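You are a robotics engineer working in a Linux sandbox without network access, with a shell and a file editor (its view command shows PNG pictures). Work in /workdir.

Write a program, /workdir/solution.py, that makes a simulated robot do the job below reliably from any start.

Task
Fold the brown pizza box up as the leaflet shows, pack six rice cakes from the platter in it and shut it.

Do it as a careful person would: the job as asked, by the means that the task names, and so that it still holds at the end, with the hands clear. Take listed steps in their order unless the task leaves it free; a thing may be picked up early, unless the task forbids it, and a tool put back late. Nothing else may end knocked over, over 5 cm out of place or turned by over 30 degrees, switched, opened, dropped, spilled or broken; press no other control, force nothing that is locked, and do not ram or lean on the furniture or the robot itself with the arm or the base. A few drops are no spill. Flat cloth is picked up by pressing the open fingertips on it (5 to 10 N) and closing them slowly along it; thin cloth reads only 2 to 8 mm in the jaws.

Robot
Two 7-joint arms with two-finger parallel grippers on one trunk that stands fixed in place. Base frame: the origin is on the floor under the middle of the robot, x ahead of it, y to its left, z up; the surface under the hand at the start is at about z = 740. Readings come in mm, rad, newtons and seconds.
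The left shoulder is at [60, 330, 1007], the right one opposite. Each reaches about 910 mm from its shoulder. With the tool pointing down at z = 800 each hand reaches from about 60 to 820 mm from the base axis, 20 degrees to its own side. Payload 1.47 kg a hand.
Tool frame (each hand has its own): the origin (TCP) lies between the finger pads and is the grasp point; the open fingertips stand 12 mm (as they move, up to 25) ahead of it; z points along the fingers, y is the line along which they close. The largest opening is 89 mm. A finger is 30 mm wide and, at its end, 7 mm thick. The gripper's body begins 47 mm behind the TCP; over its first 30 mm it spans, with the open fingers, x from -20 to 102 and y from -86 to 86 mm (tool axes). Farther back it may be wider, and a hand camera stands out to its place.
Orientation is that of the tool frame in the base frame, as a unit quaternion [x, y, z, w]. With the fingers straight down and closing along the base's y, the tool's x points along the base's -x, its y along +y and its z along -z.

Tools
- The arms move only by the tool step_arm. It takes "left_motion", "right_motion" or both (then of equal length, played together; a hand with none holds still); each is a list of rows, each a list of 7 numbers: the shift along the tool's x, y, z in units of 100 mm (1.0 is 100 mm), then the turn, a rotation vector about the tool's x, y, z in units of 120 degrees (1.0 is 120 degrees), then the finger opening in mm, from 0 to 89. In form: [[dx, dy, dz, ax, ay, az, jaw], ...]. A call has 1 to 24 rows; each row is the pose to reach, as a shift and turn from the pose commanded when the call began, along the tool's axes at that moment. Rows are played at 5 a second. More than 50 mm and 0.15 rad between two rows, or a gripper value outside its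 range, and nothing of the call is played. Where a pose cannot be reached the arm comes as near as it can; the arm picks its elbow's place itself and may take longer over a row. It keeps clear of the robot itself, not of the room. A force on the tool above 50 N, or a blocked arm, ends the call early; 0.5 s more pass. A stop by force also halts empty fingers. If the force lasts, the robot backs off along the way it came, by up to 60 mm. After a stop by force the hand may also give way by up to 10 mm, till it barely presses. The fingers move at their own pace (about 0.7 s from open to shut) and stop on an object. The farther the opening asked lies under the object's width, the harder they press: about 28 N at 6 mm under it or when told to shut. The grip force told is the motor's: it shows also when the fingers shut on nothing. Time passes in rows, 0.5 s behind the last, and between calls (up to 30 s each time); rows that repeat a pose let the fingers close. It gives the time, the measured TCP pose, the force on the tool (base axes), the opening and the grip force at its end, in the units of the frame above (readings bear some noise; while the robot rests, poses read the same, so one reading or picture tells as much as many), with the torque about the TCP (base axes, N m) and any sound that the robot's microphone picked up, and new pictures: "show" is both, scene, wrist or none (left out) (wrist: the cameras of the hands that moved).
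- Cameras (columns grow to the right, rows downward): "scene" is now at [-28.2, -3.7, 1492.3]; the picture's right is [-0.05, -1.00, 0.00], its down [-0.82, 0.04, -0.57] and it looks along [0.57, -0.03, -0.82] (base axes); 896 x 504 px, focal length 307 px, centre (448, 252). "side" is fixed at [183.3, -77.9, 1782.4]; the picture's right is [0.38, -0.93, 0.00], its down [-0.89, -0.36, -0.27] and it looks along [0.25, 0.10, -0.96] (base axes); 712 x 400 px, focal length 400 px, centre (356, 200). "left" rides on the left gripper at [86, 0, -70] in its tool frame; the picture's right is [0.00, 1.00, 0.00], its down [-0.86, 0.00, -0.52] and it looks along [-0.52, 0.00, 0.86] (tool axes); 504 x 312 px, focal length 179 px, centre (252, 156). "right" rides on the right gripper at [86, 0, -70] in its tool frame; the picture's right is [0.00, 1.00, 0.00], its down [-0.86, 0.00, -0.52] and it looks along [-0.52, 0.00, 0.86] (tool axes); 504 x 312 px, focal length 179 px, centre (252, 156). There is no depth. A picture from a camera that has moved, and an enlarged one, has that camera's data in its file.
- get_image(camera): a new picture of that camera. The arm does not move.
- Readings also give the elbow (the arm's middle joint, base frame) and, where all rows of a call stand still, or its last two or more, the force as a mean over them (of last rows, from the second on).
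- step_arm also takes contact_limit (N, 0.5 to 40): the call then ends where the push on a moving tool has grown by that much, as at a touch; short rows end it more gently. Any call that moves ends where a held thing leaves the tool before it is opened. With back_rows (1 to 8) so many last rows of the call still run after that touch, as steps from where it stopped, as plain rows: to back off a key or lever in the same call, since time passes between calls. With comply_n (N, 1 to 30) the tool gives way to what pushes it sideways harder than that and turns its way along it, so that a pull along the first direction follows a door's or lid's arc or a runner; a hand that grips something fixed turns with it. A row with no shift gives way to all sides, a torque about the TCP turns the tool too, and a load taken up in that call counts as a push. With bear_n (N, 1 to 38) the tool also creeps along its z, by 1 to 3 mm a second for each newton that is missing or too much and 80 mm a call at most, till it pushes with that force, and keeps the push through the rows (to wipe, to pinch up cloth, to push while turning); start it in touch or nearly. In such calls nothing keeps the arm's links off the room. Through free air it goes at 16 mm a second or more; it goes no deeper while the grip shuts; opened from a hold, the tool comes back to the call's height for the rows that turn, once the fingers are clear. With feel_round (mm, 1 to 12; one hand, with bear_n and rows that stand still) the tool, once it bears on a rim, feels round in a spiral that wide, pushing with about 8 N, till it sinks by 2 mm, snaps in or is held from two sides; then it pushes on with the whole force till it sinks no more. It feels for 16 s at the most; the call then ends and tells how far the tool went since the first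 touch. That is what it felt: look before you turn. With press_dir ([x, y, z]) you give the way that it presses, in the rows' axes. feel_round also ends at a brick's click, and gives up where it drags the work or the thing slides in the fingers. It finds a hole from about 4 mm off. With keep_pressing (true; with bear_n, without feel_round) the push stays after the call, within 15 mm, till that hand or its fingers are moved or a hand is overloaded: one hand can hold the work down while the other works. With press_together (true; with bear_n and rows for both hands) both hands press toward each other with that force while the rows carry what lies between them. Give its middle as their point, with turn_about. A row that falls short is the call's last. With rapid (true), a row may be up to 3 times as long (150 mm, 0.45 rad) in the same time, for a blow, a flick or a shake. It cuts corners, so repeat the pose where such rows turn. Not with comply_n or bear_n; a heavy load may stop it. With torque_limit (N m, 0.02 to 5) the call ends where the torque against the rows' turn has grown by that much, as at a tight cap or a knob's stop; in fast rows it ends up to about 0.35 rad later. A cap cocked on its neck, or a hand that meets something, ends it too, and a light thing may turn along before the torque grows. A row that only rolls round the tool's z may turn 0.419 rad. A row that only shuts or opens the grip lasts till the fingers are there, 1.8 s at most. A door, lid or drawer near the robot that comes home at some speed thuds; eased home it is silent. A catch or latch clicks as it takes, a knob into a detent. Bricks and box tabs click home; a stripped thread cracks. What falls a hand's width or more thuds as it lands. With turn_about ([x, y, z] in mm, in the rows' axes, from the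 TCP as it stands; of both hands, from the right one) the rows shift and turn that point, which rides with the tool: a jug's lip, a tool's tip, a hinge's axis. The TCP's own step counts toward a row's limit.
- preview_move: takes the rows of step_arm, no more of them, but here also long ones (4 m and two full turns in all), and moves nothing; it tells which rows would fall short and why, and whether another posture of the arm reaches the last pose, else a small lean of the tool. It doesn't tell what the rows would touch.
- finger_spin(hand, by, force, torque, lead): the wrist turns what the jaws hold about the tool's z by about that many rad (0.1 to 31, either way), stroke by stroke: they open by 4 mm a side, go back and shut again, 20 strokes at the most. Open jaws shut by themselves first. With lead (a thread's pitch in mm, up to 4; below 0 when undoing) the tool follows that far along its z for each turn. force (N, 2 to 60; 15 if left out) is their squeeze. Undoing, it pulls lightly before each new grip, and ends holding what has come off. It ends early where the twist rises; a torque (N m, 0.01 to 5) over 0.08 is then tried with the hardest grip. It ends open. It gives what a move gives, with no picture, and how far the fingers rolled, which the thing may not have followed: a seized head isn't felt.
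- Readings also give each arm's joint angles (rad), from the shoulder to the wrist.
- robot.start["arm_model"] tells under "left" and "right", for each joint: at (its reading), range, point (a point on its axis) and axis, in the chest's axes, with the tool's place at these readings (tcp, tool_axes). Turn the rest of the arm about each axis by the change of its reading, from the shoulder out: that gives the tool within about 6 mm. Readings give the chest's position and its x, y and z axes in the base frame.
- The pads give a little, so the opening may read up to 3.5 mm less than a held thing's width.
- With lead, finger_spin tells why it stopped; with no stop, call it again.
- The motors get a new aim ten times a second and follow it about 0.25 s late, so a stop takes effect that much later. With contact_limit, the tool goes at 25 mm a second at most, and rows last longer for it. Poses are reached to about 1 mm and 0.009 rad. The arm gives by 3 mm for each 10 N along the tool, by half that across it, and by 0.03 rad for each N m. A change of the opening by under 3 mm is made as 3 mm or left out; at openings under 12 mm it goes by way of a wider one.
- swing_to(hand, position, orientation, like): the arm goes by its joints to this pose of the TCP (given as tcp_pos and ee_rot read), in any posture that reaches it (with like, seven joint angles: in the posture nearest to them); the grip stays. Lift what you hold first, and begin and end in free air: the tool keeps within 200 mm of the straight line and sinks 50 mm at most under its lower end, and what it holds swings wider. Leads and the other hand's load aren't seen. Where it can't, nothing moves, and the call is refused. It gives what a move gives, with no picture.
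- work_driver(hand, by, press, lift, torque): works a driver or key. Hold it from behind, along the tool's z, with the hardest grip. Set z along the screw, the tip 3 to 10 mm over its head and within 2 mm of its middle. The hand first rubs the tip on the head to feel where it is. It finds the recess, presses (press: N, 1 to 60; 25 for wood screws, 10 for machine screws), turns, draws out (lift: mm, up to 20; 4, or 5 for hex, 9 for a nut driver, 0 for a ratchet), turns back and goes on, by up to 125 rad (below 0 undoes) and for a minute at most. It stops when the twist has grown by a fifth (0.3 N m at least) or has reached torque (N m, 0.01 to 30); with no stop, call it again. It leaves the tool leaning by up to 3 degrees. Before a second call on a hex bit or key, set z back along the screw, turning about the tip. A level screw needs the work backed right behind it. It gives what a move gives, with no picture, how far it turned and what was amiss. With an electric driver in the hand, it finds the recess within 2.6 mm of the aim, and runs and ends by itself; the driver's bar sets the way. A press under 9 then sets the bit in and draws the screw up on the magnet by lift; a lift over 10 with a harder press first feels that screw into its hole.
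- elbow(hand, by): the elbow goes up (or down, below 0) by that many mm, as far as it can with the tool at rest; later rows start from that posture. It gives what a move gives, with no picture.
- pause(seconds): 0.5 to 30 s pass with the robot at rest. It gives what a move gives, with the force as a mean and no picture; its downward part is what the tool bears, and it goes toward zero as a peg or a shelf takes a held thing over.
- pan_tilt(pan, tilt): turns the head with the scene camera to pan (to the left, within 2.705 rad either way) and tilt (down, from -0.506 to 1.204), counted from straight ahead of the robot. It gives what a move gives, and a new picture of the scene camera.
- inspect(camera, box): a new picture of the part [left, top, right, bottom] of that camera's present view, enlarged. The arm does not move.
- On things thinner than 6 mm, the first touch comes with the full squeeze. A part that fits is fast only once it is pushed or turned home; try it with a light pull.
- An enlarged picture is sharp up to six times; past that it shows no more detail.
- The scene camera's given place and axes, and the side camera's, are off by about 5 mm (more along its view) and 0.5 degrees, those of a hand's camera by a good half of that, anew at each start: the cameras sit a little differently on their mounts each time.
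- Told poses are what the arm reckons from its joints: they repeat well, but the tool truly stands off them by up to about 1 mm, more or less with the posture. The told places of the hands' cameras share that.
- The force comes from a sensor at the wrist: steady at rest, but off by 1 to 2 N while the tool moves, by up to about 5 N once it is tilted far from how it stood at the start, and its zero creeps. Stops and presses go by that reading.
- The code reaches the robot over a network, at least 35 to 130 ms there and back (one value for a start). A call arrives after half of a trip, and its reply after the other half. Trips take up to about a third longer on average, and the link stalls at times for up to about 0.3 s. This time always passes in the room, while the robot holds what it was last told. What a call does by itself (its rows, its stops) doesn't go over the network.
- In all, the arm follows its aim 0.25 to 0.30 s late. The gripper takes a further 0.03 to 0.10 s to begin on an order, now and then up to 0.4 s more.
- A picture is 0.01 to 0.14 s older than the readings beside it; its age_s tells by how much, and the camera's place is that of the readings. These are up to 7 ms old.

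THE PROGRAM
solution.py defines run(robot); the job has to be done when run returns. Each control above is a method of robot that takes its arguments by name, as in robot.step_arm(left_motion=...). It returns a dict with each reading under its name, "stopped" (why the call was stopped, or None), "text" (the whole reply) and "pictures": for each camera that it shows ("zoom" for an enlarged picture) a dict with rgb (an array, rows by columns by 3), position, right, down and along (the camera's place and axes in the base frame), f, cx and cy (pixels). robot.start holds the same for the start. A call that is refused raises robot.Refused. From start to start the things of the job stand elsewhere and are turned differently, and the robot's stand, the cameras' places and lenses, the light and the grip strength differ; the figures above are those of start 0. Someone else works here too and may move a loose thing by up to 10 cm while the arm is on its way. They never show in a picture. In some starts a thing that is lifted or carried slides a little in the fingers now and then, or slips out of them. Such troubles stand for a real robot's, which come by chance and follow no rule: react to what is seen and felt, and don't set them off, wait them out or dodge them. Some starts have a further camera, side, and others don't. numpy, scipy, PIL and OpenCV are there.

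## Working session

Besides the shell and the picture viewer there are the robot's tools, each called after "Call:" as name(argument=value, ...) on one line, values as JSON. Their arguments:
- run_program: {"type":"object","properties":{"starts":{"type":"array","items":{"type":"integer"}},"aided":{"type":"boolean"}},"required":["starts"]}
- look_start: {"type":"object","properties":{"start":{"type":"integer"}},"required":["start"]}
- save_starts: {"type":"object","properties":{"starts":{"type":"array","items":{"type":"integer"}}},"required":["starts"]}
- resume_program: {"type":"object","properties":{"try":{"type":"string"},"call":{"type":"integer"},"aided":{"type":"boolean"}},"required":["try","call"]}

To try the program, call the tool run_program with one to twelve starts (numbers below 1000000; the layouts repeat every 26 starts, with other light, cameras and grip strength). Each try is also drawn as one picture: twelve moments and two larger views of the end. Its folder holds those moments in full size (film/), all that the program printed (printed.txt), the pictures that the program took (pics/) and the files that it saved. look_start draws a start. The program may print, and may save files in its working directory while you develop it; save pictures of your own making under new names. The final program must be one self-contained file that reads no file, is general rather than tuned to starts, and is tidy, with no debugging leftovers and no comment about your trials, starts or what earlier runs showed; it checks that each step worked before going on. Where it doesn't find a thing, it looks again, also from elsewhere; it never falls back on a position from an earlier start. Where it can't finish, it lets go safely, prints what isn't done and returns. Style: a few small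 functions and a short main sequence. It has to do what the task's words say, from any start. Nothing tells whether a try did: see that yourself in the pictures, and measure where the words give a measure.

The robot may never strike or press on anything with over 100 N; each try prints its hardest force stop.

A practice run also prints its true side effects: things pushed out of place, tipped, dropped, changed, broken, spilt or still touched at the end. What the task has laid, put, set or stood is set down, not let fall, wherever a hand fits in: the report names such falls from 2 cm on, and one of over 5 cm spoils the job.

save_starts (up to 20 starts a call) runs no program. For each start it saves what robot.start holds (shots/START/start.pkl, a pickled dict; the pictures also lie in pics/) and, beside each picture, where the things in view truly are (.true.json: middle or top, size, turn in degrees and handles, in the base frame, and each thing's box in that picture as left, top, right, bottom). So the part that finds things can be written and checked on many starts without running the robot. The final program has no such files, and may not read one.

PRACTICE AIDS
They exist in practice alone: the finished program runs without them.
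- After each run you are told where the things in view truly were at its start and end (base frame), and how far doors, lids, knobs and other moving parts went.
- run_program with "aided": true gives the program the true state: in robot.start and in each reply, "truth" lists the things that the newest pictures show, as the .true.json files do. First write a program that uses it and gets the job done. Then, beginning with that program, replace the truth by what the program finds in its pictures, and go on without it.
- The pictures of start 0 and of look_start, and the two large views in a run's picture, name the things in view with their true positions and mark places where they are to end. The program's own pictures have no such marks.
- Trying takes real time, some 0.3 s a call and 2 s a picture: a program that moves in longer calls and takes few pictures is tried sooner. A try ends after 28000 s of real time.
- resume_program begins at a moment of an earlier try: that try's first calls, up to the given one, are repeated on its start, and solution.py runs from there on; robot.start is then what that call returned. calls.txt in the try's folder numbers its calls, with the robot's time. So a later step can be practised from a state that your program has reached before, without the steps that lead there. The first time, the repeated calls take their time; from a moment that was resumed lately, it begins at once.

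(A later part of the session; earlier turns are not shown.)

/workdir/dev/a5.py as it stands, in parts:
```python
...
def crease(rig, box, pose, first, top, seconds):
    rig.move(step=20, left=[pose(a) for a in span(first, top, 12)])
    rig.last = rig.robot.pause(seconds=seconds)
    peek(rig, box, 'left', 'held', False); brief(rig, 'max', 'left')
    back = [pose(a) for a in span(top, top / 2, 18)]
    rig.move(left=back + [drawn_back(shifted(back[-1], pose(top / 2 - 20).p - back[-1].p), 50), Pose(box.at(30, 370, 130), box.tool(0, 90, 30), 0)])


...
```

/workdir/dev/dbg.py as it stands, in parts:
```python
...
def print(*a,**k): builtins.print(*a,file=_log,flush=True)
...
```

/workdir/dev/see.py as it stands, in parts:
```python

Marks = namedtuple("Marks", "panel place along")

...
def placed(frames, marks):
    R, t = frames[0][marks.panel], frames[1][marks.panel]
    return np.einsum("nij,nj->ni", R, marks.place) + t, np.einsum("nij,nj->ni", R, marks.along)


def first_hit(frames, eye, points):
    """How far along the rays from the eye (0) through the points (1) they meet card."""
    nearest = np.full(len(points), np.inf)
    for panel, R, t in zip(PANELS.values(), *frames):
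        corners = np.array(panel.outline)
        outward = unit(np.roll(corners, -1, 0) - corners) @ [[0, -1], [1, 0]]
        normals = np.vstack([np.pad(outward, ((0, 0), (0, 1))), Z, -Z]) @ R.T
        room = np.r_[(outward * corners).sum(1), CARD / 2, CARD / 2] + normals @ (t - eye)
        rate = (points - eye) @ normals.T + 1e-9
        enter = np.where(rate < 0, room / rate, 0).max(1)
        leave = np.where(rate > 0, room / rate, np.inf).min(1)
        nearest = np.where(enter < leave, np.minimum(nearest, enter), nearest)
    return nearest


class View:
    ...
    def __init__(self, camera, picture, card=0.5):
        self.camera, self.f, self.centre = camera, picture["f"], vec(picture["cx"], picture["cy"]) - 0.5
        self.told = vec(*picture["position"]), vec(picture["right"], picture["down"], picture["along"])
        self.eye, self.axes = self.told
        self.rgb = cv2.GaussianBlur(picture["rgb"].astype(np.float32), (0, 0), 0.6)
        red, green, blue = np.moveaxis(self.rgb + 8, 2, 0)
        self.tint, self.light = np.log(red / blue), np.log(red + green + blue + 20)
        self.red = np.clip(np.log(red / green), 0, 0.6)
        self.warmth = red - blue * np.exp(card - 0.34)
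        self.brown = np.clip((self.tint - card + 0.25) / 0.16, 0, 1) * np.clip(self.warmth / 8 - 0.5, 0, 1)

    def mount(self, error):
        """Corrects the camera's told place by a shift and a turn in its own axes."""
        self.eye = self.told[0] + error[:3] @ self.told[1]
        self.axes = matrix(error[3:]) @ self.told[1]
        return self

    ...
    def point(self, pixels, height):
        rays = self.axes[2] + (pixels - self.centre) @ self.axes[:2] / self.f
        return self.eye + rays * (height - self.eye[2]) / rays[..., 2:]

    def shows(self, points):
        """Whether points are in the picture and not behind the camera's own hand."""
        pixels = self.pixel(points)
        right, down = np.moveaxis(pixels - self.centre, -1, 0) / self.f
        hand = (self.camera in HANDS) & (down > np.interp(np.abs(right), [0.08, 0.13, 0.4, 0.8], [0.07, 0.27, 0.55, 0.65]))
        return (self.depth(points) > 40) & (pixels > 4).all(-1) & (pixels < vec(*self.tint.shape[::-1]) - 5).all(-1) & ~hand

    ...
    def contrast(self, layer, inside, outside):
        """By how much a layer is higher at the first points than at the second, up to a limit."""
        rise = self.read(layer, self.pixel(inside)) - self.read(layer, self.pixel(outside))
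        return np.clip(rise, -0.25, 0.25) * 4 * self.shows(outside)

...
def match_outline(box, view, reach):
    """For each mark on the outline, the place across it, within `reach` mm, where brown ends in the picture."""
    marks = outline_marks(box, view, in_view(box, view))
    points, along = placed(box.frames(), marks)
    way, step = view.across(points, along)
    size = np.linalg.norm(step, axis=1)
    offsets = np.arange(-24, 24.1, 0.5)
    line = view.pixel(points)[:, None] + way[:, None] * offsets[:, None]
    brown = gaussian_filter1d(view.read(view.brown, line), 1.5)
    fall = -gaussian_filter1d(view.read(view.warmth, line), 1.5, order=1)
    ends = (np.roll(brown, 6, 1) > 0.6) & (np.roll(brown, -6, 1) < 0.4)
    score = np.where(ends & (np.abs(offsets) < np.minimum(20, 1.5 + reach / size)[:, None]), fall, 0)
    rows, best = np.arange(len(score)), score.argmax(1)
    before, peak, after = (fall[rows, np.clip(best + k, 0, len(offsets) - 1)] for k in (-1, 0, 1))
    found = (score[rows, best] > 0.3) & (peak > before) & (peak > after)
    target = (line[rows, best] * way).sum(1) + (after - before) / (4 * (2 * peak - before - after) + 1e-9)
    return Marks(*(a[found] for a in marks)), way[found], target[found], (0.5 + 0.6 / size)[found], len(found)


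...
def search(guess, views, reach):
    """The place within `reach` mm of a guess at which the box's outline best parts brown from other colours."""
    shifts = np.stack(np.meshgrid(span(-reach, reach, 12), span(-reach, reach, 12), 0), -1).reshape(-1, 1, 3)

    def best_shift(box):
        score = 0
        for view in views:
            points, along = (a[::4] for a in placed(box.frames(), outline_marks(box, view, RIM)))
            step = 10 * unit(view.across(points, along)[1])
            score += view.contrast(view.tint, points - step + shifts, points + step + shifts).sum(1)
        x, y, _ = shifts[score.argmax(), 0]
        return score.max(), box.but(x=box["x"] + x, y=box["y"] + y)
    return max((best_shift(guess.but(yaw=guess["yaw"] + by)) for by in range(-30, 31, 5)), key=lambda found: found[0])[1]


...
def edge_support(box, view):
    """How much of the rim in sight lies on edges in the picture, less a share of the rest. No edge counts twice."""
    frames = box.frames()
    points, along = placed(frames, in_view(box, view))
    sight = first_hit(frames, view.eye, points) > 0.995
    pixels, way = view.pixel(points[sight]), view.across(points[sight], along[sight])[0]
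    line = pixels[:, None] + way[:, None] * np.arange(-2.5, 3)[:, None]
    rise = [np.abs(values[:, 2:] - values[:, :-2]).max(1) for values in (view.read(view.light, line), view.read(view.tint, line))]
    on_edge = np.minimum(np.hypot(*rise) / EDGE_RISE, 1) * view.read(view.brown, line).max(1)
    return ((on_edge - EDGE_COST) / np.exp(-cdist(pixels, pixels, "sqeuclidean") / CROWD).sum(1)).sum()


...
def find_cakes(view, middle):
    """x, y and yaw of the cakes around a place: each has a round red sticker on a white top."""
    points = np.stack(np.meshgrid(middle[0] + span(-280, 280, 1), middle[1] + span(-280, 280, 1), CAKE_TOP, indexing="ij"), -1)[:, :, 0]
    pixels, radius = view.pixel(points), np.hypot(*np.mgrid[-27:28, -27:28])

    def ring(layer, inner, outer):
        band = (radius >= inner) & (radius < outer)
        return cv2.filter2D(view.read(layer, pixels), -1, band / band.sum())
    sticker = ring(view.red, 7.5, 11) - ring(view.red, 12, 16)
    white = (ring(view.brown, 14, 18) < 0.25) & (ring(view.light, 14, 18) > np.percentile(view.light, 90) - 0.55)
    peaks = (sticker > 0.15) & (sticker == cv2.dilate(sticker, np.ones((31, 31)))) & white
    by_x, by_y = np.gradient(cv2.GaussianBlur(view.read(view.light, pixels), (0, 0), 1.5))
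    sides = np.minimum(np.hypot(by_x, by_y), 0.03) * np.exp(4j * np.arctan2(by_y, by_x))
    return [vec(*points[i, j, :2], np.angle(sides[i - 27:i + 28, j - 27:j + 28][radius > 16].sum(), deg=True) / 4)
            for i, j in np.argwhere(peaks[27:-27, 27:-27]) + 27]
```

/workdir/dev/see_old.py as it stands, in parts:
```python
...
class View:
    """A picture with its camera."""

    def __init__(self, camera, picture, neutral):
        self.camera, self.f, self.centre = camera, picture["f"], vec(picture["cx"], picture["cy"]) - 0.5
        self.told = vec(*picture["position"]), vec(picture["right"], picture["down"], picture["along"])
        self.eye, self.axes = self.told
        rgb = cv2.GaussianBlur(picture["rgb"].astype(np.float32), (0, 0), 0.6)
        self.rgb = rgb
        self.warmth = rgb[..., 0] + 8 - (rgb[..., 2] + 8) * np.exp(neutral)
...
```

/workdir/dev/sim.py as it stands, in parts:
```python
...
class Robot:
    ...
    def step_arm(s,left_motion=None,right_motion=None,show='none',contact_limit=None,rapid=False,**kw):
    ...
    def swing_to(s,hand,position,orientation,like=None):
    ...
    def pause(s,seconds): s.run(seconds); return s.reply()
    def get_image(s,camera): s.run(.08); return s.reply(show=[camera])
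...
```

```bash
cd /workdir/dev; cat > p1_model.py <<'E'
"""Folds the pizza box, packs six rice cakes in it and shuts it.

The box is modelled as a tree of hinged panels and fitted to its outline in the pictures. Its
own axes are u (away from the robot), v (towards the lid) and w (up), in mm; angles are in
degrees. One hand holds the card down while the other bends a panel past its angle, so that it
springs back to where it belongs. Every step is checked in new pictures and repeated if need be.
"""
import re
from collections import namedtuple
from contextlib import suppress

import cv2
import numpy as np
from numpy.linalg import norm
from scipy.ndimage import gaussian_filter1d, map_coordinates
from scipy.optimize import least_squares
from scipy.spatial.distance import cdist
from scipy.spatial.transform import Rotation

X, Y, Z = np.eye(3)
HANDS = {"left": 1, "right": -1}
CAMERAS = (*HANDS, "scene")
TABLE = 740.0
CARD = 3.0
CAKE_TOP = TABLE + 31.5
CAKE_PLACES = [(u, v) for u in (-49, 0, 49) for v in (38, -32)]


class Trouble(Exception):
    """Something went otherwise than planned."""


def vec(*values):
    return np.array(values, float)


def unit(v):
    return v / norm(v, axis=-1, keepdims=True)


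def turn(axis, degrees):
    return Rotation.from_rotvec(axis * np.radians(degrees))


def matrix(axis, degrees=1):
    return cv2.Rodrigues(axis * np.radians(degrees))[0]


def span(a, b, step=8):
    return np.linspace(a, b, int(np.ceil(abs(b - a) / step)) + 1)


def ramp(x, low, high, at_low, at_high):
    return np.interp(x, [low, high], [at_low, at_high])


def grid(xs, ys, z):
    return np.stack(np.meshgrid(xs, ys, z, indexing="ij"), -1)[:, :, 0]


# ---------------------------------------------------------------- The box

def mirrored(outline):
    return [(-u, v) for u, v in outline[::-1]]


def symmetric(*half):
    return [*half, *mirrored(half)]


SIDE = [(86.5, -88), (136.5, -88), (136.5, 88), (86.5, 88)]
FRONT_EAR = [(89.5, -147), (124, -147), (134, -127), (134, -88), (89.5, -88)]
BACK_EAR = [(89.5, 88), (134, 88), (134, 124), (124, 144), (89.5, 144)]
WING = [(82, 147.5), (90.5, 149.7), (98.5, 155.5), (107.5, 165.7), (116, 179), (124, 192), (124, 289), (82, 305)]
Panel = namedtuple("Panel", "parent pivot axis outline")
PANELS = {
    "floor": Panel(None, 91.5 * Y, -X, symmetric((86.5, -91.5), (86.5, 91.5))),
    "near_wall": Panel("floor", -86.5 * X, Y, mirrored(SIDE)),
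    "far_wall": Panel("floor", 86.5 * X, -Y, SIDE),
    "near_front_ear": Panel("near_wall", -88 * Y, -X, mirrored(FRONT_EAR)),
    "far_front_ear": Panel("far_wall", -88 * Y, -X, FRONT_EAR),
    "near_back_ear": Panel("near_wall", 88 * Y, X, mirrored(BACK_EAR)),
    "far_back_ear": Panel("far_wall", 88 * Y, X, BACK_EAR),
    "front_wall": Panel("floor", -91.5 * Y, -X, symmetric((87, -141.5), (87, -91.5))),
    "wall_top": Panel("front_wall", -141.5 * Y, -X, symmetric((83, -148.5), (83, -141.5))),
    "inner_wall": Panel("wall_top", -148.5 * Y, -X, symmetric((81, -195.5), (83, -148.5))),
    "back_wall": Panel(None, 91.5 * Y, X, symmetric((86.5, 91.5), (86.5, 141.5))),
    "lid": Panel("back_wall", 141.5 * Y, X, symmetric((82, 141.5), (82, 314))),
    "near_wing": Panel("lid", -82 * X, Y, mirrored(WING)),
    "far_wing": Panel("lid", 82 * X, -Y, WING),
    "flap": Panel("lid", 314 * Y, X, symmetric((77, 314), (65.5, 354))),
}


class Box(dict):
    """x, y and yaw of the floor's middle, and the angle of each panel at its crease."""

    def __missing__(self, name):
        return 0.0

    def but(self, **changes):
        return Box(self, **changes)

    def frame(self, name=None):
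        if name is None:
            return matrix(Z, self["yaw"]), vec(self["x"], self["y"], TABLE + CARD / 2)
        panel = PANELS[name]
        R, t = self.frame(panel.parent)
        bend = matrix(panel.axis, self[name])
        return R @ bend, t + R @ (panel.pivot - bend @ panel.pivot)

    def frames(self):
        return tuple(map(np.array, zip(*map(self.frame, PANELS))))

    def at(self, u, v, w=0, on=None):
        """Where a point of the flat blank is now, if it is carried by the panel `on`."""
        R, t = self.frame(on)
        return R @ vec(u, v, w) + t

    def way(self, u, v, w=0, on=None):
        return self.frame(on)[0] @ vec(u, v, w)

    def tool(self, camera, towards=0, lean=0):
        return tool(camera + self["yaw"], towards + self["yaw"], lean)

    def holds(self, cake):
        return np.abs((cake[:2] - self.at(0, 0)[:2]) @ self.frame()[0][:2, :2]).max() < 80

    def front_locked(self):
        return self["front_wall"] > 80


E
cat > p2_see.py <<'E'
# ---------------------------------------------------------------- Seeing

class View:
    """A picture with its camera."""

    def __init__(self, camera, picture):
        self.camera, self.f, self.centre = camera, picture["f"], vec(picture["cx"], picture["cy"]) - 0.5
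        self.told = vec(*picture["position"]), vec(picture["right"], picture["down"], picture["along"])
        self.rgb = np.moveaxis(cv2.GaussianBlur(picture["rgb"].astype(np.float32), (0, 0), 0.6) + 8, 2, 0)
        red, green, blue = self.rgb
        self.tint, self.light = np.log(red / blue), np.log(red + green + blue + 20)
        self.red = np.clip(np.log(red / green), 0, 0.6)

    def mount(self, error):
        """Corrects the camera's told place by a shift and a turn in its own axes."""
        self.eye = self.told[0] + error[:3] @ self.told[1]
        self.axes = matrix(error[3:]) @ self.told[1]
        return self

    def tune(self, card):
        """Works out how brown each pixel is, from the tint that this camera gives to the card."""
        self.warmth = self.rgb[0] - self.rgb[2] * np.exp(card - 0.34)
        self.brown = np.clip((self.tint - card + 0.25) / 0.16, 0, 1) * np.clip(self.warmth / 8 - 0.5, 0, 1)
        return self

    def depth(self, points):
        return np.maximum((points - self.eye) @ self.axes[2], 1)

    def pixel(self, points):
        return self.centre + self.f * ((points - self.eye) @ self.axes[:2].T) / self.depth(points)[..., None]

    def shows(self, points):
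        """Whether points are in the picture and not behind the camera's own hand."""
        pixels = self.pixel(points)
        right, down = np.moveaxis(pixels - self.centre, -1, 0) / self.f
        hand = (self.camera in HANDS) & (down > np.interp(np.abs(right), [0.08, 0.13, 0.4, 0.8], [0.07, 0.27, 0.55, 0.65]))
        return (self.depth(points) > 40) & (np.abs(pixels - self.centre) < self.centre - 4).all(-1) & ~hand

    def read(self, layer, pixels):
        return map_coordinates(layer, np.moveaxis(pixels[..., ::-1], -1, 0), order=1, mode="nearest")

    def contrast(self, layer, inside, outside):
        """By how much a layer is higher at the first points than at the second, up to a limit."""
        rise = self.read(layer, self.pixel(inside)) - self.read(layer, self.pixel(outside))
        return np.clip(rise, -0.25, 0.25) * self.shows(outside)

    def across(self, points, along):
        """The direction across lines in the picture, and the step in space for one pixel that way."""
        side = unit(np.cross(points - self.eye, along))
        way = unit(side @ self.axes[:2].T)
        return way, side / (way * (self.pixel(points + side) - self.pixel(points))).sum(-1, keepdims=True)


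class Marks(namedtuple("Marks", "panel place along")):
    """Places on the rims of panels, with the rim's direction there."""

    def only(self, chosen):
        return Marks(*(column[chosen] for column in self))

    def placed(self, frames):
        R, t = frames[0][self.panel], frames[1][self.panel]
        return np.einsum("nij,nj->ni", R, self.place) + t, np.einsum("nij,nj->ni", R, self.along)

    def shown(self, frames, view):
        return self.only(view.shows(self.placed(frames)[0]))


def rim_marks():
    rows = []
    for index, panel in enumerate(PANELS.values()):
        corners = np.array(panel.outline)
        for a, b in zip(corners, np.roll(corners, -1, 0)):
            count = round(norm(b - a) / 6)
            places = [a + (b - a) * (k + 0.5) / count for k in range(count)]
            rows += [(index, (*place, w), (*unit(b - a), 0)) for place in places for w in (-CARD / 2, CARD / 2)]
    return Marks(*map(np.array, zip(*rows)))


RIM = rim_marks()
MOUNT_SLACK = np.outer([1, 1, 2], [2, 2, 3, 0.3, 0.3, 0.3])
Match = namedtuple("Match", "marks way target noise tried")


def first_hit(frames, eye, points):
    """How far along the rays from the eye (0) through the points (1) they meet card."""
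    nearest = np.full(len(points), np.inf)
    for panel, R, t in zip(PANELS.values(), *frames):
        corners = np.array(panel.outline)
        outward = unit(np.roll(corners, -1, 0) - corners) @ [[0, -1, 0], [1, 0, 0]]
        normals = np.vstack([outward, Z, -Z]) @ R.T
        room = np.r_[(outward[:, :2] * corners).sum(1), CARD / 2, CARD / 2] + normals @ (t - eye)
        rate = (points - eye) @ normals.T + 1e-9
        enter = np.where(rate < 0, room / rate, 0).max(1)
        leave = np.where(rate > 0, room / rate, np.inf).min(1)
        nearest = np.where(enter < leave, np.minimum(nearest, enter), nearest)
    return nearest


def on_outline(frames, view, marks):
    """The marks that lie on the box's outline in a view, all running the same way round it."""
    points, along = marks.placed(frames)
    step = view.across(points, along)[1]
    card = np.isfinite([first_hit(frames, view.eye, points + k * step) for k in (-5, -2, -0.1, 0.1, 2, 5)])
    forward, backward = card[:3].all(0) & ~card[3:].any(0), card[3:].all(0) & ~card[:3].any(0)
    return Marks(marks.panel, marks.place, marks.along * np.where(backward, -1, 1)[:, None]).only(forward | backward)


def match_outline(frames, view, reach):
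    """For each mark on the outline, the place across it, within `reach` mm, where brown ends in the picture."""
    marks = on_outline(frames, view, RIM.shown(frames, view))
    points, along = marks.placed(frames)
    way, step = view.across(points, along)
    size, offsets = norm(step, axis=1), span(-24, 24, 0.5)
    line = view.pixel(points)[:, None] + way[:, None] * offsets[:, None]
    brown = gaussian_filter1d(view.read(view.brown, line), 1.5)
    fall = -gaussian_filter1d(view.read(view.warmth, line), 1.5, order=1)
    ends = (np.roll(brown, 6, 1) > 0.6) & (np.roll(brown, -6, 1) < 0.4)
    score = np.where(ends & (np.abs(offsets) < np.minimum(20, 1.5 + reach / size)[:, None]), fall, 0)
    rows, best = np.arange(len(score)), score.argmax(1)
    before, peak, after = (fall[rows, best + k] for k in (-1, 0, 1))
    found = (score[rows, best] > 0.3) & (peak > before) & (peak > after)
    target = (line[rows, best] * way).sum(1) + (after - before) / (4 * (2 * peak - before - after) + 1e-9)
    return Match(marks.only(found), way[found], target[found], (0.5 + 0.6 / size)[found], len(found))


def fit(guess, views, mounts=None):
    """Fits the box, and the cameras' mounts if given, to its outline. Also tells how much of that agrees in each view."""
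    slack = dict(x=8, y=8, yaw=3, **{name: 4 for name in PANELS if abs(guess[name]) > 3})

    def unpack(values):
        if mounts:
            mounts.update(zip(CAMERAS, values[len(slack):].reshape(MOUNT_SLACK.shape) * MOUNT_SLACK))
            for view in views:
                view.mount(mounts[view.camera])
        return guess.but(**{name: guess[name] + value * slack[name] for name, value in zip(slack, values)})

    def misses(values):
        frames = unpack(values).frames()
        return [((view.pixel(match.marks.placed(frames)[0]) * match.way).sum(1) - match.target) / match.noise
                for view, match in zip(views, matches)]

    values = np.zeros(len(slack) + MOUNT_SLACK.size * bool(mounts))
    for reach in (14, 7, 3, 2):
        matches = [match_outline(unpack(values).frames(), view, reach) for view in views]
        values = least_squares(lambda v: np.concatenate([*misses(v), 3 * v]), values, loss="cauchy", f_scale=reach / 3, max_nfev=8).x
    return unpack(values), [(np.abs(miss) < 1.5).sum() / max(60, match.tried) for miss, match in zip(misses(values), matches)]


def search(guess, views, reach):
    """The place within `reach` mm of a guess at which the box's outline best parts brown from other colours."""
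    shifts = grid(span(-reach, reach, 12), span(-reach, reach, 12), 0).reshape(-1, 1, 3)

    def best_shift(box):
        frames, score = box.frames(), 0
        for view in views:
            points, along = on_outline(frames, view, RIM).only(np.s_[::4]).placed(frames)
            step = 10 * unit(view.across(points, along)[1])
            score += view.contrast(view.tint, points - step + shifts, points + step + shifts).sum(1)
        x, y, _ = shifts[score.argmax(), 0]
        return score.max(), box.but(x=box["x"] + x, y=box["y"] + y)
    return max((best_shift(guess.but(yaw=guess["yaw"] + by)) for by in span(-30, 30, 5)), key=lambda found: found[0])[1]


def edge_support(box, view):
    """How much of the rim in sight lies on edges in the picture, less a share of the rest. No edge counts twice."""
    frames = box.frames()
    points, along = RIM.shown(frames, view).placed(frames)
    sight = first_hit(frames, view.eye, points) > 0.995
    pixels, way = view.pixel(points[sight]), view.across(points[sight], along[sight])[0]
    line = pixels[:, None] + way[:, None] * span(-2.5, 2.5, 1)[:, None]
    rises = [np.abs(values[:, 2:] - values[:, :-2]).max(1) for values in (view.read(view.light, line), view.read(view.tint, line))]
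    on_edge = np.minimum(np.hypot(*rises) / 0.15, 1) * view.read(view.brown, line).max(1)
    return ((on_edge - 0.4) / np.exp(-cdist(pixels, pixels, "sqeuclidean") / 18).sum(1)).sum()


def fold_reached(box, views, before, after):
    """The box at that stage of a fold, between two sets of angles, which the edges in the pictures support best."""
    widest = max(3, *(abs(after[name] - before[name]) for name in after))
    stages = [box.but(**{name: after[name] + (after[name] - before[name]) * by / widest for name in after})
              for by in np.arange(6, -widest - 4, -3)]
    return max(stages, key=lambda stage: sum(edge_support(stage, view) for view in views))


def card_tint(box, view):
    points = box.at(0, 0) + grid(span(-75, 75, 15), span(-180, 300, 15), 0) @ box.frame()[0].T
    return np.percentile(view.read(view.tint, view.pixel(points)) * view.shows(points), 75)


def table_edge(box, views):
    """The x of the table's near edge, where its pale top ends."""
    points = grid(span(160, box["x"] - 60, 1), box["y"] + span(-350, 450, 10), TABLE)
    score = sum(view.contrast(view.light, points + k * X, points - k * X).sum(1) for view in views for k in (1.5, 3, 6))
    return points[score.argmax(), 0, 0]


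def cakes_in(view, middle, top):
    """x, y and yaw of the cakes around a place: each has a round red sticker on a white top."""
    points = grid(middle[0] + span(-260, 260, 1), middle[1] + span(-260, 260, 1), top)
    pixels, radius = view.pixel(points), np.hypot(*np.mgrid[-27:28, -27:28])

    def ring(layer, inner, outer):
        band = (radius >= inner) & (radius < outer)
        return cv2.filter2D(view.read(layer, pixels), -1, band / band.sum())
    sticker = ring(view.red, 0, 11) - ring(view.red, 12, 17)
    white = (ring(view.brown, 14, 18) < 0.35) & (ring(view.light, 14, 18) > np.percentile(view.light, 90) - 0.55)
    peaks = (sticker > 0.12) & (sticker == cv2.dilate(sticker, np.ones((31, 31)))) & white
    by_x, by_y = np.gradient(cv2.GaussianBlur(view.read(view.light, pixels), (0, 0), 1.5))
    sides = np.minimum(np.hypot(by_x, by_y), 0.03) * np.exp(4j * np.arctan2(by_y, by_x))
    return [vec(*points[i, j, :2], np.angle(sides[i - 27:i + 28, j - 27:j + 28][radius > 16].sum(), deg=True) / 4)
            for i, j in np.argwhere(peaks[27:-27, 27:-27]) + 27]


def apart(a, b):
    return norm(a[:2] - b[:2])


def find_cakes(views, middle, top=CAKE_TOP):
    cakes = []
    for cake in (cake for view in views for cake in cakes_in(view, middle, top)):
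        if all(apart(cake, other) > 28 for other in cakes):
            cakes.append(cake)
    return cakes


E
cat > p3_rig.py <<'E'
# ---------------------------------------------------------------- Moving the hands

Pose = namedtuple("Pose", "p R jaw")


def tool(camera, towards=0, lean=0):
    """Fingers down, the camera on the side `camera`, the hand leaning `towards` by `lean`."""
    return turn(matrix(Z, towards) @ Y, lean) * turn(Z, camera - 180) * turn(Y, 180)


def tip_at(point, R, jaw=0, x=0, y=0):
    """The pose that brings the spot (x, y) in the plane of the fingertips to a point."""
    length = np.interp(jaw, [0, 15, 30, 45, 60, 75, 89], [24.2, 24.9, 24.8, 23.4, 20.7, 17, 12.1])
    return Pose(point - R.apply([x, y, length]), R, jaw)


def touch(point, R, direction=-Z):
    """The pose in which the closed fingertips, coming along `direction`, just touch a point."""
    x, y, _ = np.tanh(8 * R.inv().apply(direction))
    return tip_at(point, R, 0, 15 * x, 7 * y)


def shifted(pose, by):
    return pose._replace(p=pose.p + by)


def opened(pose, jaw):
    return pose._replace(jaw=jaw)


def drawn_back(pose, by):
    return shifted(pose, -by * pose.R.apply(Z))


def raised_to(pose, height):
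    return shifted(pose, Z * max(0, TABLE + height - pose.p[2]))


def off_table(pose):
    lowest = min(pose.R.apply([x, y, 24.2])[2] for x in (-15, 15) for y in (-7, 7))
    return raised_to(pose, 1.2 - lowest)


def from_shoulder(hand, point):
    return point - vec(60, 330 * HANDS[hand], 1007)


def within_reach(hand, pose):
    """Leans the hand about its fingertips, as far as its wrist is too near to the shoulder."""
    along = pose.R.apply(Z)
    arm = from_shoulder(hand, pose.p - 247 * along)
    lean = turn(unit(np.cross(Z, arm)), np.degrees(max(0, 245 - norm(arm)) / 260))
    return Pose(pose.p + 24 * (along - lean.apply(along)), lean * pose.R, pose.jaw)


def filled_in(way, step):
    """A pose for each row along a way."""
    path = []
    for a, b in zip(way, way[1:]):
        spin = (a.R.inv() * b.R).as_rotvec()
        shares = np.linspace(0, 1, 2 + int(max(norm(b.p - a.p) / step, norm(spin) / 0.145) - 1e-6))[1:]
        path += [Pose(a.p + (b.p - a.p) * share, a.R * Rotation.from_rotvec(spin * share), b.jaw) for share in shares]
    return path


def row(start, pose):
    back = start.R.inv()
    return [*back.apply(pose.p - start.p) / 100, *(back * pose.R).as_rotvec() / np.radians(120), float(pose.jaw)]


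class Rig:
    """The robot, the poses last asked of its hands, and what it has found out about its cameras and the table."""

    def __init__(self, robot):
        self.robot, self.last = robot, robot.start
        self.aim = {hand: self.pose(hand) for hand in HANDS}
        self.holding, self.clicks = set(), 0
        self.tints, self.mounts = dict.fromkeys(CAMERAS, 0.5), dict.fromkeys(CAMERAS, np.zeros(6))
        self.edge, self.platter, self.packed = None, [], []

    def pose(self, hand):
        jaw = np.clip(self.last[hand + "_gripper_width"], 0, 89)
        return Pose(vec(*self.last[hand + "_tcp_pos"]), Rotation.from_quat(self.last[hand + "_ee_rot"]), jaw)

    def force(self, hand):
        return vec(*self.last[hand + "_wrist_force"])

    def grip(self, hand):
        return self.last[hand + "_grip_force"]

    def views(self, *cameras):
        pictures = {camera: self.robot.get_image(camera=camera)["pictures"][camera] for camera in cameras}
        return [View(camera, pictures[camera]).mount(self.mounts[camera]).tune(self.tints[camera]) for camera in cameras]

    def wait(self, seconds):
        self.last = self.robot.pause(seconds=seconds)

    def go(self, hand, *way, step=45, **limit):
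        """Leads a hand through poses, by `step` mm a row at most. False tells that a contact_limit stopped it."""
        self.holding.discard(hand)
        return self.follow({hand: [within_reach(hand, pose) for pose in way]}, step, limit)

    def both(self, step=45, **ways):
        self.holding.clear()
        self.follow({hand: [within_reach(hand, pose) for pose in way] for hand, way in ways.items()}, step, {})

    def follow(self, ways, step, limit):
        paths = {hand: filled_in([self.aim[hand], *way], step) for hand, way in ways.items()}
        played = min(24, max(map(len, paths.values())))
        parts = {hand: (path + path[-1:] * played)[:played] for hand, path in paths.items()}
        rows = {hand + "_motion": [row(self.aim[hand], pose) for pose in part] for hand, part in parts.items()}
        self.last = self.robot.step_arm(**rows, **limit)
        self.clicks += "click" in self.last["text"]
        self.aim.update({hand: part[-1] for hand, part in parts.items()})
        wanted, stopped = dict(self.aim), self.last["stopped"]
        for hand in HANDS:
            if stopped or (hand in paths and norm(self.pose(hand).p - wanted[hand].p) > 4 + 0.8 * norm(self.force(hand))):
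                self.aim[hand] = opened(self.pose(hand), wanted[hand].jaw)
        if not stopped:
            rest = {hand: path[played:] for hand, path in paths.items() if path[played:]}
        elif "left the tool" in stopped:
            played = int(re.search(r"row (\d+)", stopped)[1])
            rest = {hand: paths.get(hand, [])[played:] or [wanted[hand]] for hand in HANDS}
        elif limit:
            return False
        else:
            raise Trouble(stopped)
        return not rest or self.follow(rest, step, limit)

    def swing(self, hand, pose):
        """Goes to a pose in the posture with the elbow up."""
        x, y, _ = from_shoulder(hand, pose.p)
        bearing = np.arctan2(y, x)
        camera = turn(Z, -np.degrees(bearing)).apply(pose.R.apply(X))
        like = vec(-HANDS[hand] * bearing, 0, 0, 1.7, 0, 1.4, np.arctan2(camera[1], camera[0]))
        self.last = self.robot.swing_to(hand=hand, position=pose.p.tolist(), orientation=pose.R.as_quat().tolist(), like=like.tolist())
        self.aim[hand] = opened(pose, self.aim[hand].jaw)


def look(rig, box, **angles):
    """Updates the box from new pictures. The angles named are those just aimed at; they are measured."""
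    views = rig.views(*(camera for camera in CAMERAS if camera not in rig.holding))
    guess = box.but(**angles)
    for reach in (0, 110):
        found, shares = fit(search(guess, views, reach) if reach else guess, views)
        if angles:
            guess = fold_reached(found, views[:-1], box, angles)
            found, shares = fit(guess, views)
        if max(shares) > 0.4:
            box.update({name: found[name] for name in ("x", "y", "yaw", *angles)})
            return
    raise Trouble("the box is not to be seen")


def hover(rig, box, hand):
    """Takes a hand up to where its camera overlooks the box, and unwinds the arm if need be."""
    side = HANDS[hand]
    v, lean = (340, 22) if hand == "left" and box.front_locked() else (130 * side, 8)
    rig.go(hand, raised_to(rig.aim[hand], 110), Pose(box.at(15, v, 220), box.tool(0, 90 * side, lean), 0))
    shoulder = np.abs(rig.last[hand + "_joint angles"][:2])
    if shoulder[0] > (2.5 if hand == "left" else 1.6) or shoulder[1] > 1.15:
        with suppress(rig.robot.Refused):
            rig.swing(hand, rig.aim[hand])


def come_down(rig, hand, pose, height=85):
    """Goes across at a clear height and then down to a pose."""
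    rig.go(hand, raised_to(rig.aim[hand], height), raised_to(pose, height), pose)


def bear(rig, hand, point, R, newtons):
    """Presses on a point from just above it, and stays so."""
    free = rig.force(hand)
    give = 0.45 * Z + 0.13 * unit(from_shoulder(hand, point) * [1, 1, 0])
    rig.go(hand, touch(point, R), touch(point - newtons * give, R), step=7)
    missing = newtons - (rig.force(hand) - free)[2]
    if missing > 4:
        rig.go(hand, shifted(rig.aim[hand], -Z * min(10, missing / 1.8)), step=6)
    rig.holding.add(hand)


def press(rig, hand, point, R, newtons):
    come_down(rig, hand, touch(point + 8 * Z, R), 90)
    bear(rig, hand, point, R, newtons)


def release(rig, box):
    for hand in list(rig.holding):
        hover(rig, box, hand)


def hold(rig, box, hand, v, newtons=22):
    """Sees to it that this hand, leaning out of the other's way, presses the floor of the box down."""
    if hand not in rig.holding:
        release(rig, box)
        press(rig, hand, box.at(0, v, CARD / 2), box.tool(0, 90 * HANDS[hand], 37), newtons)
        look(rig, box)


def behind(box, name, u, v, R, depth, facing=0, inward=None):
    """The closed fingers at a panel's outer face, reaching `depth` past the spot (u, v) of its edge."""
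    normal, along = box.way(0, 0, 1, name), R.apply(Z)
    if inward is not None and along @ normal >= 0:
        along = box.way(*inward, on=name)
    else:
        along = unit(along - max(0, along @ normal) * normal)
    return touch(box.at(u, v, -CARD / 2, name) + depth * along, R, unit(normal + facing))


def hook(rig, hand, pose, gap):
    """Slips the fingers under an edge that juts out, a small gap away from the pose in which they touch it."""
    come_down(rig, hand, drawn_back(shifted(pose, gap), 55), 95)
    rig.go(hand, shifted(pose, gap), step=25)


def overbend(rig, box, hand, pose, first, top, seconds):
    """Pushes a panel from one angle to another, dwells there and lets it spring back gently."""
    rig.go(hand, *map(pose, span(first, top, 10)), step=20)
    rig.wait(seconds)
    back = [pose(angle) for angle in span(top, top / 2 - 15, 18)]
    rig.go(hand, *back, drawn_back(back[-1], 50))
    hover(rig, box, hand)


E
cat > p4_steps.py <<'E'
# ---------------------------------------------------------------- Finding and placing the box

def survey(rig, box):
    """Finds the blank, the table's edge and the cakes, and how the cameras sit and take the card's colour."""
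    from_afar = rig.views(*CAMERAS)
    box.update(search(Box(x=550, y=50), from_afar, 280))
    for hand, side in HANDS.items():
        above = vec(min(box["x"], 600), box["y"] + 30 + 150 * side, TABLE + 190)
        rig.swing(hand, Pose(above, tool(0, 180 - 40 * side, 28), 89))
    close = rig.views(*CAMERAS)
    rig.tints = {view.camera: card_tint(box, view) for view in close}
    views = [view.tune(rig.tints[view.camera]) for view in close + from_afar]
    found, shares = fit(box, views, rig.mounts)
    box.update(found)
    rig.edge, rig.platter = table_edge(box, views), find_cakes(views, box.at(0, -320))
    return min(shares[:2]) > 0.55 and len(rig.platter) >= 4


def pull_blank(rig, box, goal):
    """The open fingers draw the blank along by its far edge, which also squares it."""
    def spot(b, gap, height):
        return tip_at(b.at(135.3 + gap, 68, height - CARD / 2), b.tool(1, 180, 30), 89, -15)
    hover(rig, goal, "right")
    rig.go("left", spot(box, 15, 70), spot(box, 15, 25))
    rig.go("left", spot(box, 15, -1), step=13)
    rig.go("left", spot(goal, 0, -1), spot(goal, 8, 0), spot(goal, 8, 40), step=20)
    hover(rig, goal, "left")


def slide_tray(rig, box, goal):
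    """Pinches the near wall, or the front wall once that is locked, and slides the tray by it."""
    hand, spot, camera = ("right", (0, -88), 0) if box.front_locked() else ("left", (-87, 20), 90)

    def grip(b, jaw, height=15):
        return tip_at(b.at(*spot, height), b.tool(camera), jaw)
    release(rig, box)
    come_down(rig, hand, grip(box, 36))
    rig.go(hand, opened(grip(box, 36), 0), grip(box, 0), grip(goal, 0), grip(goal, 0), step=16)
    rig.go(hand, opened(grip(goal, 0), 26), grip(goal, 26, 75))
    hover(rig, goal, hand)


def bring(rig, box, shove, **place):
    """Moves the box to a place unless it is there, and makes sure of it."""
    def there():
        return all(abs(box[name] - value) < (2.5 if name == "yaw" else 7) for name, value in place.items())
    if not there():
        shove(rig, box, box.but(**place))
        box.update(place)
        look(rig, box)
    if not there():
        raise Trouble("the box did not come along")


def bring_to_edge(rig, box):
    """Flat card can't be taken off the table, so the blank's near side has to jut over the edge."""
    bring(rig, box, pull_blank, x=min(box["x"], rig.edge + 48), yaw=0)
    return True


# ---------------------------------------------------------------- Walls and ears

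def start_far_wall(rig, box):
    """Holds the far wall down and tilts the rest, which leaves a gap for a finger under that wall."""
    def lifted(angle):
        R = box.tool(0, 180, 35)
        edge = box.at(86.5, -20) + turn(box.way(0, 1), angle).apply(box.way(-223, 0, -CARD / 2))
        return tip_at(edge + 15 * R.apply(Z), R, 0, 15)

    def holder(angle):
        return touch(box.at(116, 20, np.interp(angle, [0, 21, 33], [14.5, 2.5, -6.5])), box.tool(0, 90, 15))
    press(rig, "left", box.at(116, 20, CARD / 2), box.tool(0, 90, 15), 20)
    hook(rig, "right", lifted(0), box.way(-5, 0))
    rig.go("right", *map(lifted, span(0, 44, 5)), step=25)
    rig.both(right=[*map(lifted, span(44, 0, 5)), shifted(lifted(0), box.way(-5, 0))], left=map(holder, span(44, 0, 5)), step=25)
    hover(rig, box, "left")
    rig.go("right", drawn_back(rig.aim["right"], 55))
    hover(rig, box, "right")


def fold_near_wall(rig, box):
    def pose(angle):
        R = box.tool(0, 180, ramp(angle, 55, 90, 35, 0))
        return behind(box.but(near_wall=angle), "near_wall", -136.5, -20, R, ramp(angle, 90, 130, 13, 10))
    hold(rig, box, "left", 30, 24)
    hook(rig, "right", pose(0), box.way(-5, 0))
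    overbend(rig, box, "right", pose, 0, 155, 7)


def fold_far_wall(rig, box):
    def pose(angle):
        R = box.tool(0, 0, ramp(angle, 78, 90, 12, 0))
        return off_table(behind(box.but(far_wall=angle), "far_wall", 136.5, 25, R, ramp(angle, 90, 130, 13, 10)))
    hold(rig, box, "right", -35, 24)
    come_down(rig, "left", shifted(pose(17), box.way(15, 0, 60)), 105)
    rig.go("left", *(shifted(pose(17), box.way(15, 0, height)) for height in (14, 6, 2, 0)), step=25)
    overbend(rig, box, "left", pose, 17, 159, 7)


def fold_ear(rig, box, side, end):
    """Sweeps an ear in and pinches it flat on its wall. `side` is 1 for the far wall, `end` is 1 for the back."""
    def spot(inward, beyond, jaw=0, height=7):
        return tip_at(box.at(side * (86.5 - inward), end * (88 + beyond), height), box.tool(90 * end), jaw)
    hand, holder = ("left", "right") if end > 0 else ("right", "left")
    if box["x"] < 403:
        bring(rig, box, slide_tray, x=414, yaw=0)
    hold(rig, box, holder, -40 * end)
    come_down(rig, hand, spot(-36, 48, 0, 19))
    sweep = [spot(-36, 48), spot(-10, 53), spot(15, 44), spot(27, 28), opened(spot(27, 28), 24)]
    straddle = [spot(19, 23, 24), opened(spot(19, 23, 24), 50), spot(9, 17, 50), spot(10, 3, 50)]
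    pinch = [spot(13, -2, 40), spot(13, -8, 33), spot(8, -18, 23), *[spot(3, -24, 10)] * 4]
    rig.go(hand, *sweep, *straddle, *pinch, step=26)
    rig.go(hand, opened(pinch[-1], 43), spot(16, -16, 43), spot(16, -16, 43, 62), step=26)


def raise_front_wall(rig, box):
    def pose(angle):
        return behind(box.but(front_wall=angle), "inner_wall", -82, -178, box.tool(0, 180, 35), 17, box.way(0, 0.3))
    hover(rig, box, "right")
    bring(rig, box, slide_tray, x=rig.edge + 45, yaw=0)
    hold(rig, box, "left", 45)
    hook(rig, "right", pose(0), box.way(-6, 0, -3))
    rig.go("right", *map(pose, span(0, 92)), step=25)
    rig.go("right", *map(pose, span(92, 36, 14)), shifted(pose(36), box.way(-15, -15)))
    hover(rig, box, "right")


def crease_wall_top(rig, box):
    """Takes the inner wall between the fingers, as in a fork, and turns it about the front wall's upper crease."""
    def fork(angle, jaw=7):
        bent = box.but(front_wall=box["front_wall"] - angle / 9, wall_top=angle)
        R = Rotation.from_matrix(bent.frame("wall_top")[0]) * turn(X, -90)
        return Pose(bent.at(0, -165.7 - min(1.5, angle / 20 - 3), on="wall_top"), R, jaw)
    hold(rig, box, "left", 45)
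    first = box["wall_top"]
    come_down(rig, "right", drawn_back(fork(first, 30), 70), 135)
    rig.go("right", fork(first, 30), step=25)
    rig.go("right", fork(first), *map(fork, span(first, 100)), *[fork(100)] * 3)
    rig.go("right", *map(fork, span(100, 50)), fork(50, 24), drawn_back(fork(50, 24), 70))


def on_inner_wall(box, R, u, reach, *angles):
    """The fingertips on the inner wall, `reach` from its crease, at these angles of the front's three creases."""
    bent = box.but(**dict(zip(("front_wall", "wall_top", "inner_wall"), (*angles, 0))))
    return touch(bent.at(u, -148.5 - reach, -CARD / 2, "inner_wall"), R, bent.way(0, 0, 1, "inner_wall"))


def roll_inner_wall(rig, box):
    """The right hand lays the inner wall over, and backs the front wall while the left tucks it down and home."""
    outer, inner = box.tool(0, -90, 40), box.tool(0, 90, 40)

    def backing(gap, height=30):
        return touch(box.at(-12, -93 - gap, height), outer, box.way(0, 1))
    hold(rig, box, "left", 45)
    angles = [(wall, 45) for wall in span(24, 80)] + [(86, 55), (90, 65), (90, 78), (90, 90), (90, 104)]
    laying = [on_inner_wall(box, outer, 24, 12, *pair) for pair in angles]
    tucking = [on_inner_wall(box, inner, -12, ramp(angle, 20, 60, 25, 37), 90, 92, angle) for angle in span(20, 72)]
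    come_down(rig, "right", laying[0], 115)
    rig.go("right", *laying, step=14)
    rig.go("left", shifted(rig.aim["left"], 15 * Z), shifted(rig.aim["left"], 80 * Z), shifted(tucking[0], 40 * Z), step=25)
    rig.go("left", tucking[0], step=10)
    rig.go("right", shifted(rig.aim["right"], 20 * Z), backing(25, 70), backing(25), backing(0), step=20)
    rig.both(left=tucking, right=[backing(-2)], step=8)
    push_tabs_home(rig, box, backing)
    rig.both(left=[touch(box.at(-12, -68, 22), inner, box.way(0, -1))], right=[backing(15)], step=5)
    rig.both(left=[shifted(rig.aim["left"], box.way(0, 50, 80))], right=[backing(20, 90)])
    for hand in HANDS:
        hover(rig, box, hand)


def push_tabs_home(rig, box, backing):
    """Squeezes the inner wall against the front wall, lifting a little, then draws it down till the tabs drop in."""
    def squeeze(pushes, rises):
        rig.both(left=[shifted(start, box.way(0, -push, rise)) for push, rise in zip(pushes, rises)],
                 right=[backing(-2 - push / 2, 30 - 0.4 * rise) for push, rise in zip(pushes, rises)])
    start, depth = rig.aim["left"], 0
    for deeper in (22, 27, 31):
        if norm(rig.force("left")) < 27:
            pushes, depth = span(depth, deeper, 1.9)[1:], deeper
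            squeeze(pushes, np.interp(pushes, [0, 12, 31], [0, 8, 15]))
    squeeze(depth - span(1, 6, 1), span(9, -6, 3))


def seat_tabs(rig, box):
    """Presses on the wall's top if the tabs have not been heard to click."""
    if not rig.clicks:
        press(rig, "right", box.at(0, -87, 51.5), box.tool(0), 24)
        release(rig, box)
        look(rig, box)
    return True


# ---------------------------------------------------------------- The lid

def flap_corner(rig, box):
    """A place on the flap's edge that is clear of the table."""
    return min(-58, rig.edge - box.at(0, 350)[0] - 21)


def raise_lid(rig, box):
    def pose(angle):
        u = ramp(angle, 20, 60, flap_corner(rig, box), -20)
        return behind(box.but(back_wall=angle, lid=min(angle, 9)), "flap", u, 354, box.tool(0, 90, 35), 17, inward=(0, -1))
    bring(rig, box, slide_tray, x=rig.edge + 42, y=max(-30, *(cake[1] + 162 for cake in rig.platter)), yaw=2)
    hold(rig, box, "right", 20)
    hook(rig, "left", pose(0), box.way(0, 9, -3))
    rig.go("left", *map(pose, span(0, 88, 7)), step=30)
    rig.go("left", *map(pose, span(88, 22, 11)), shifted(pose(22), box.way(0, 40, -10)))
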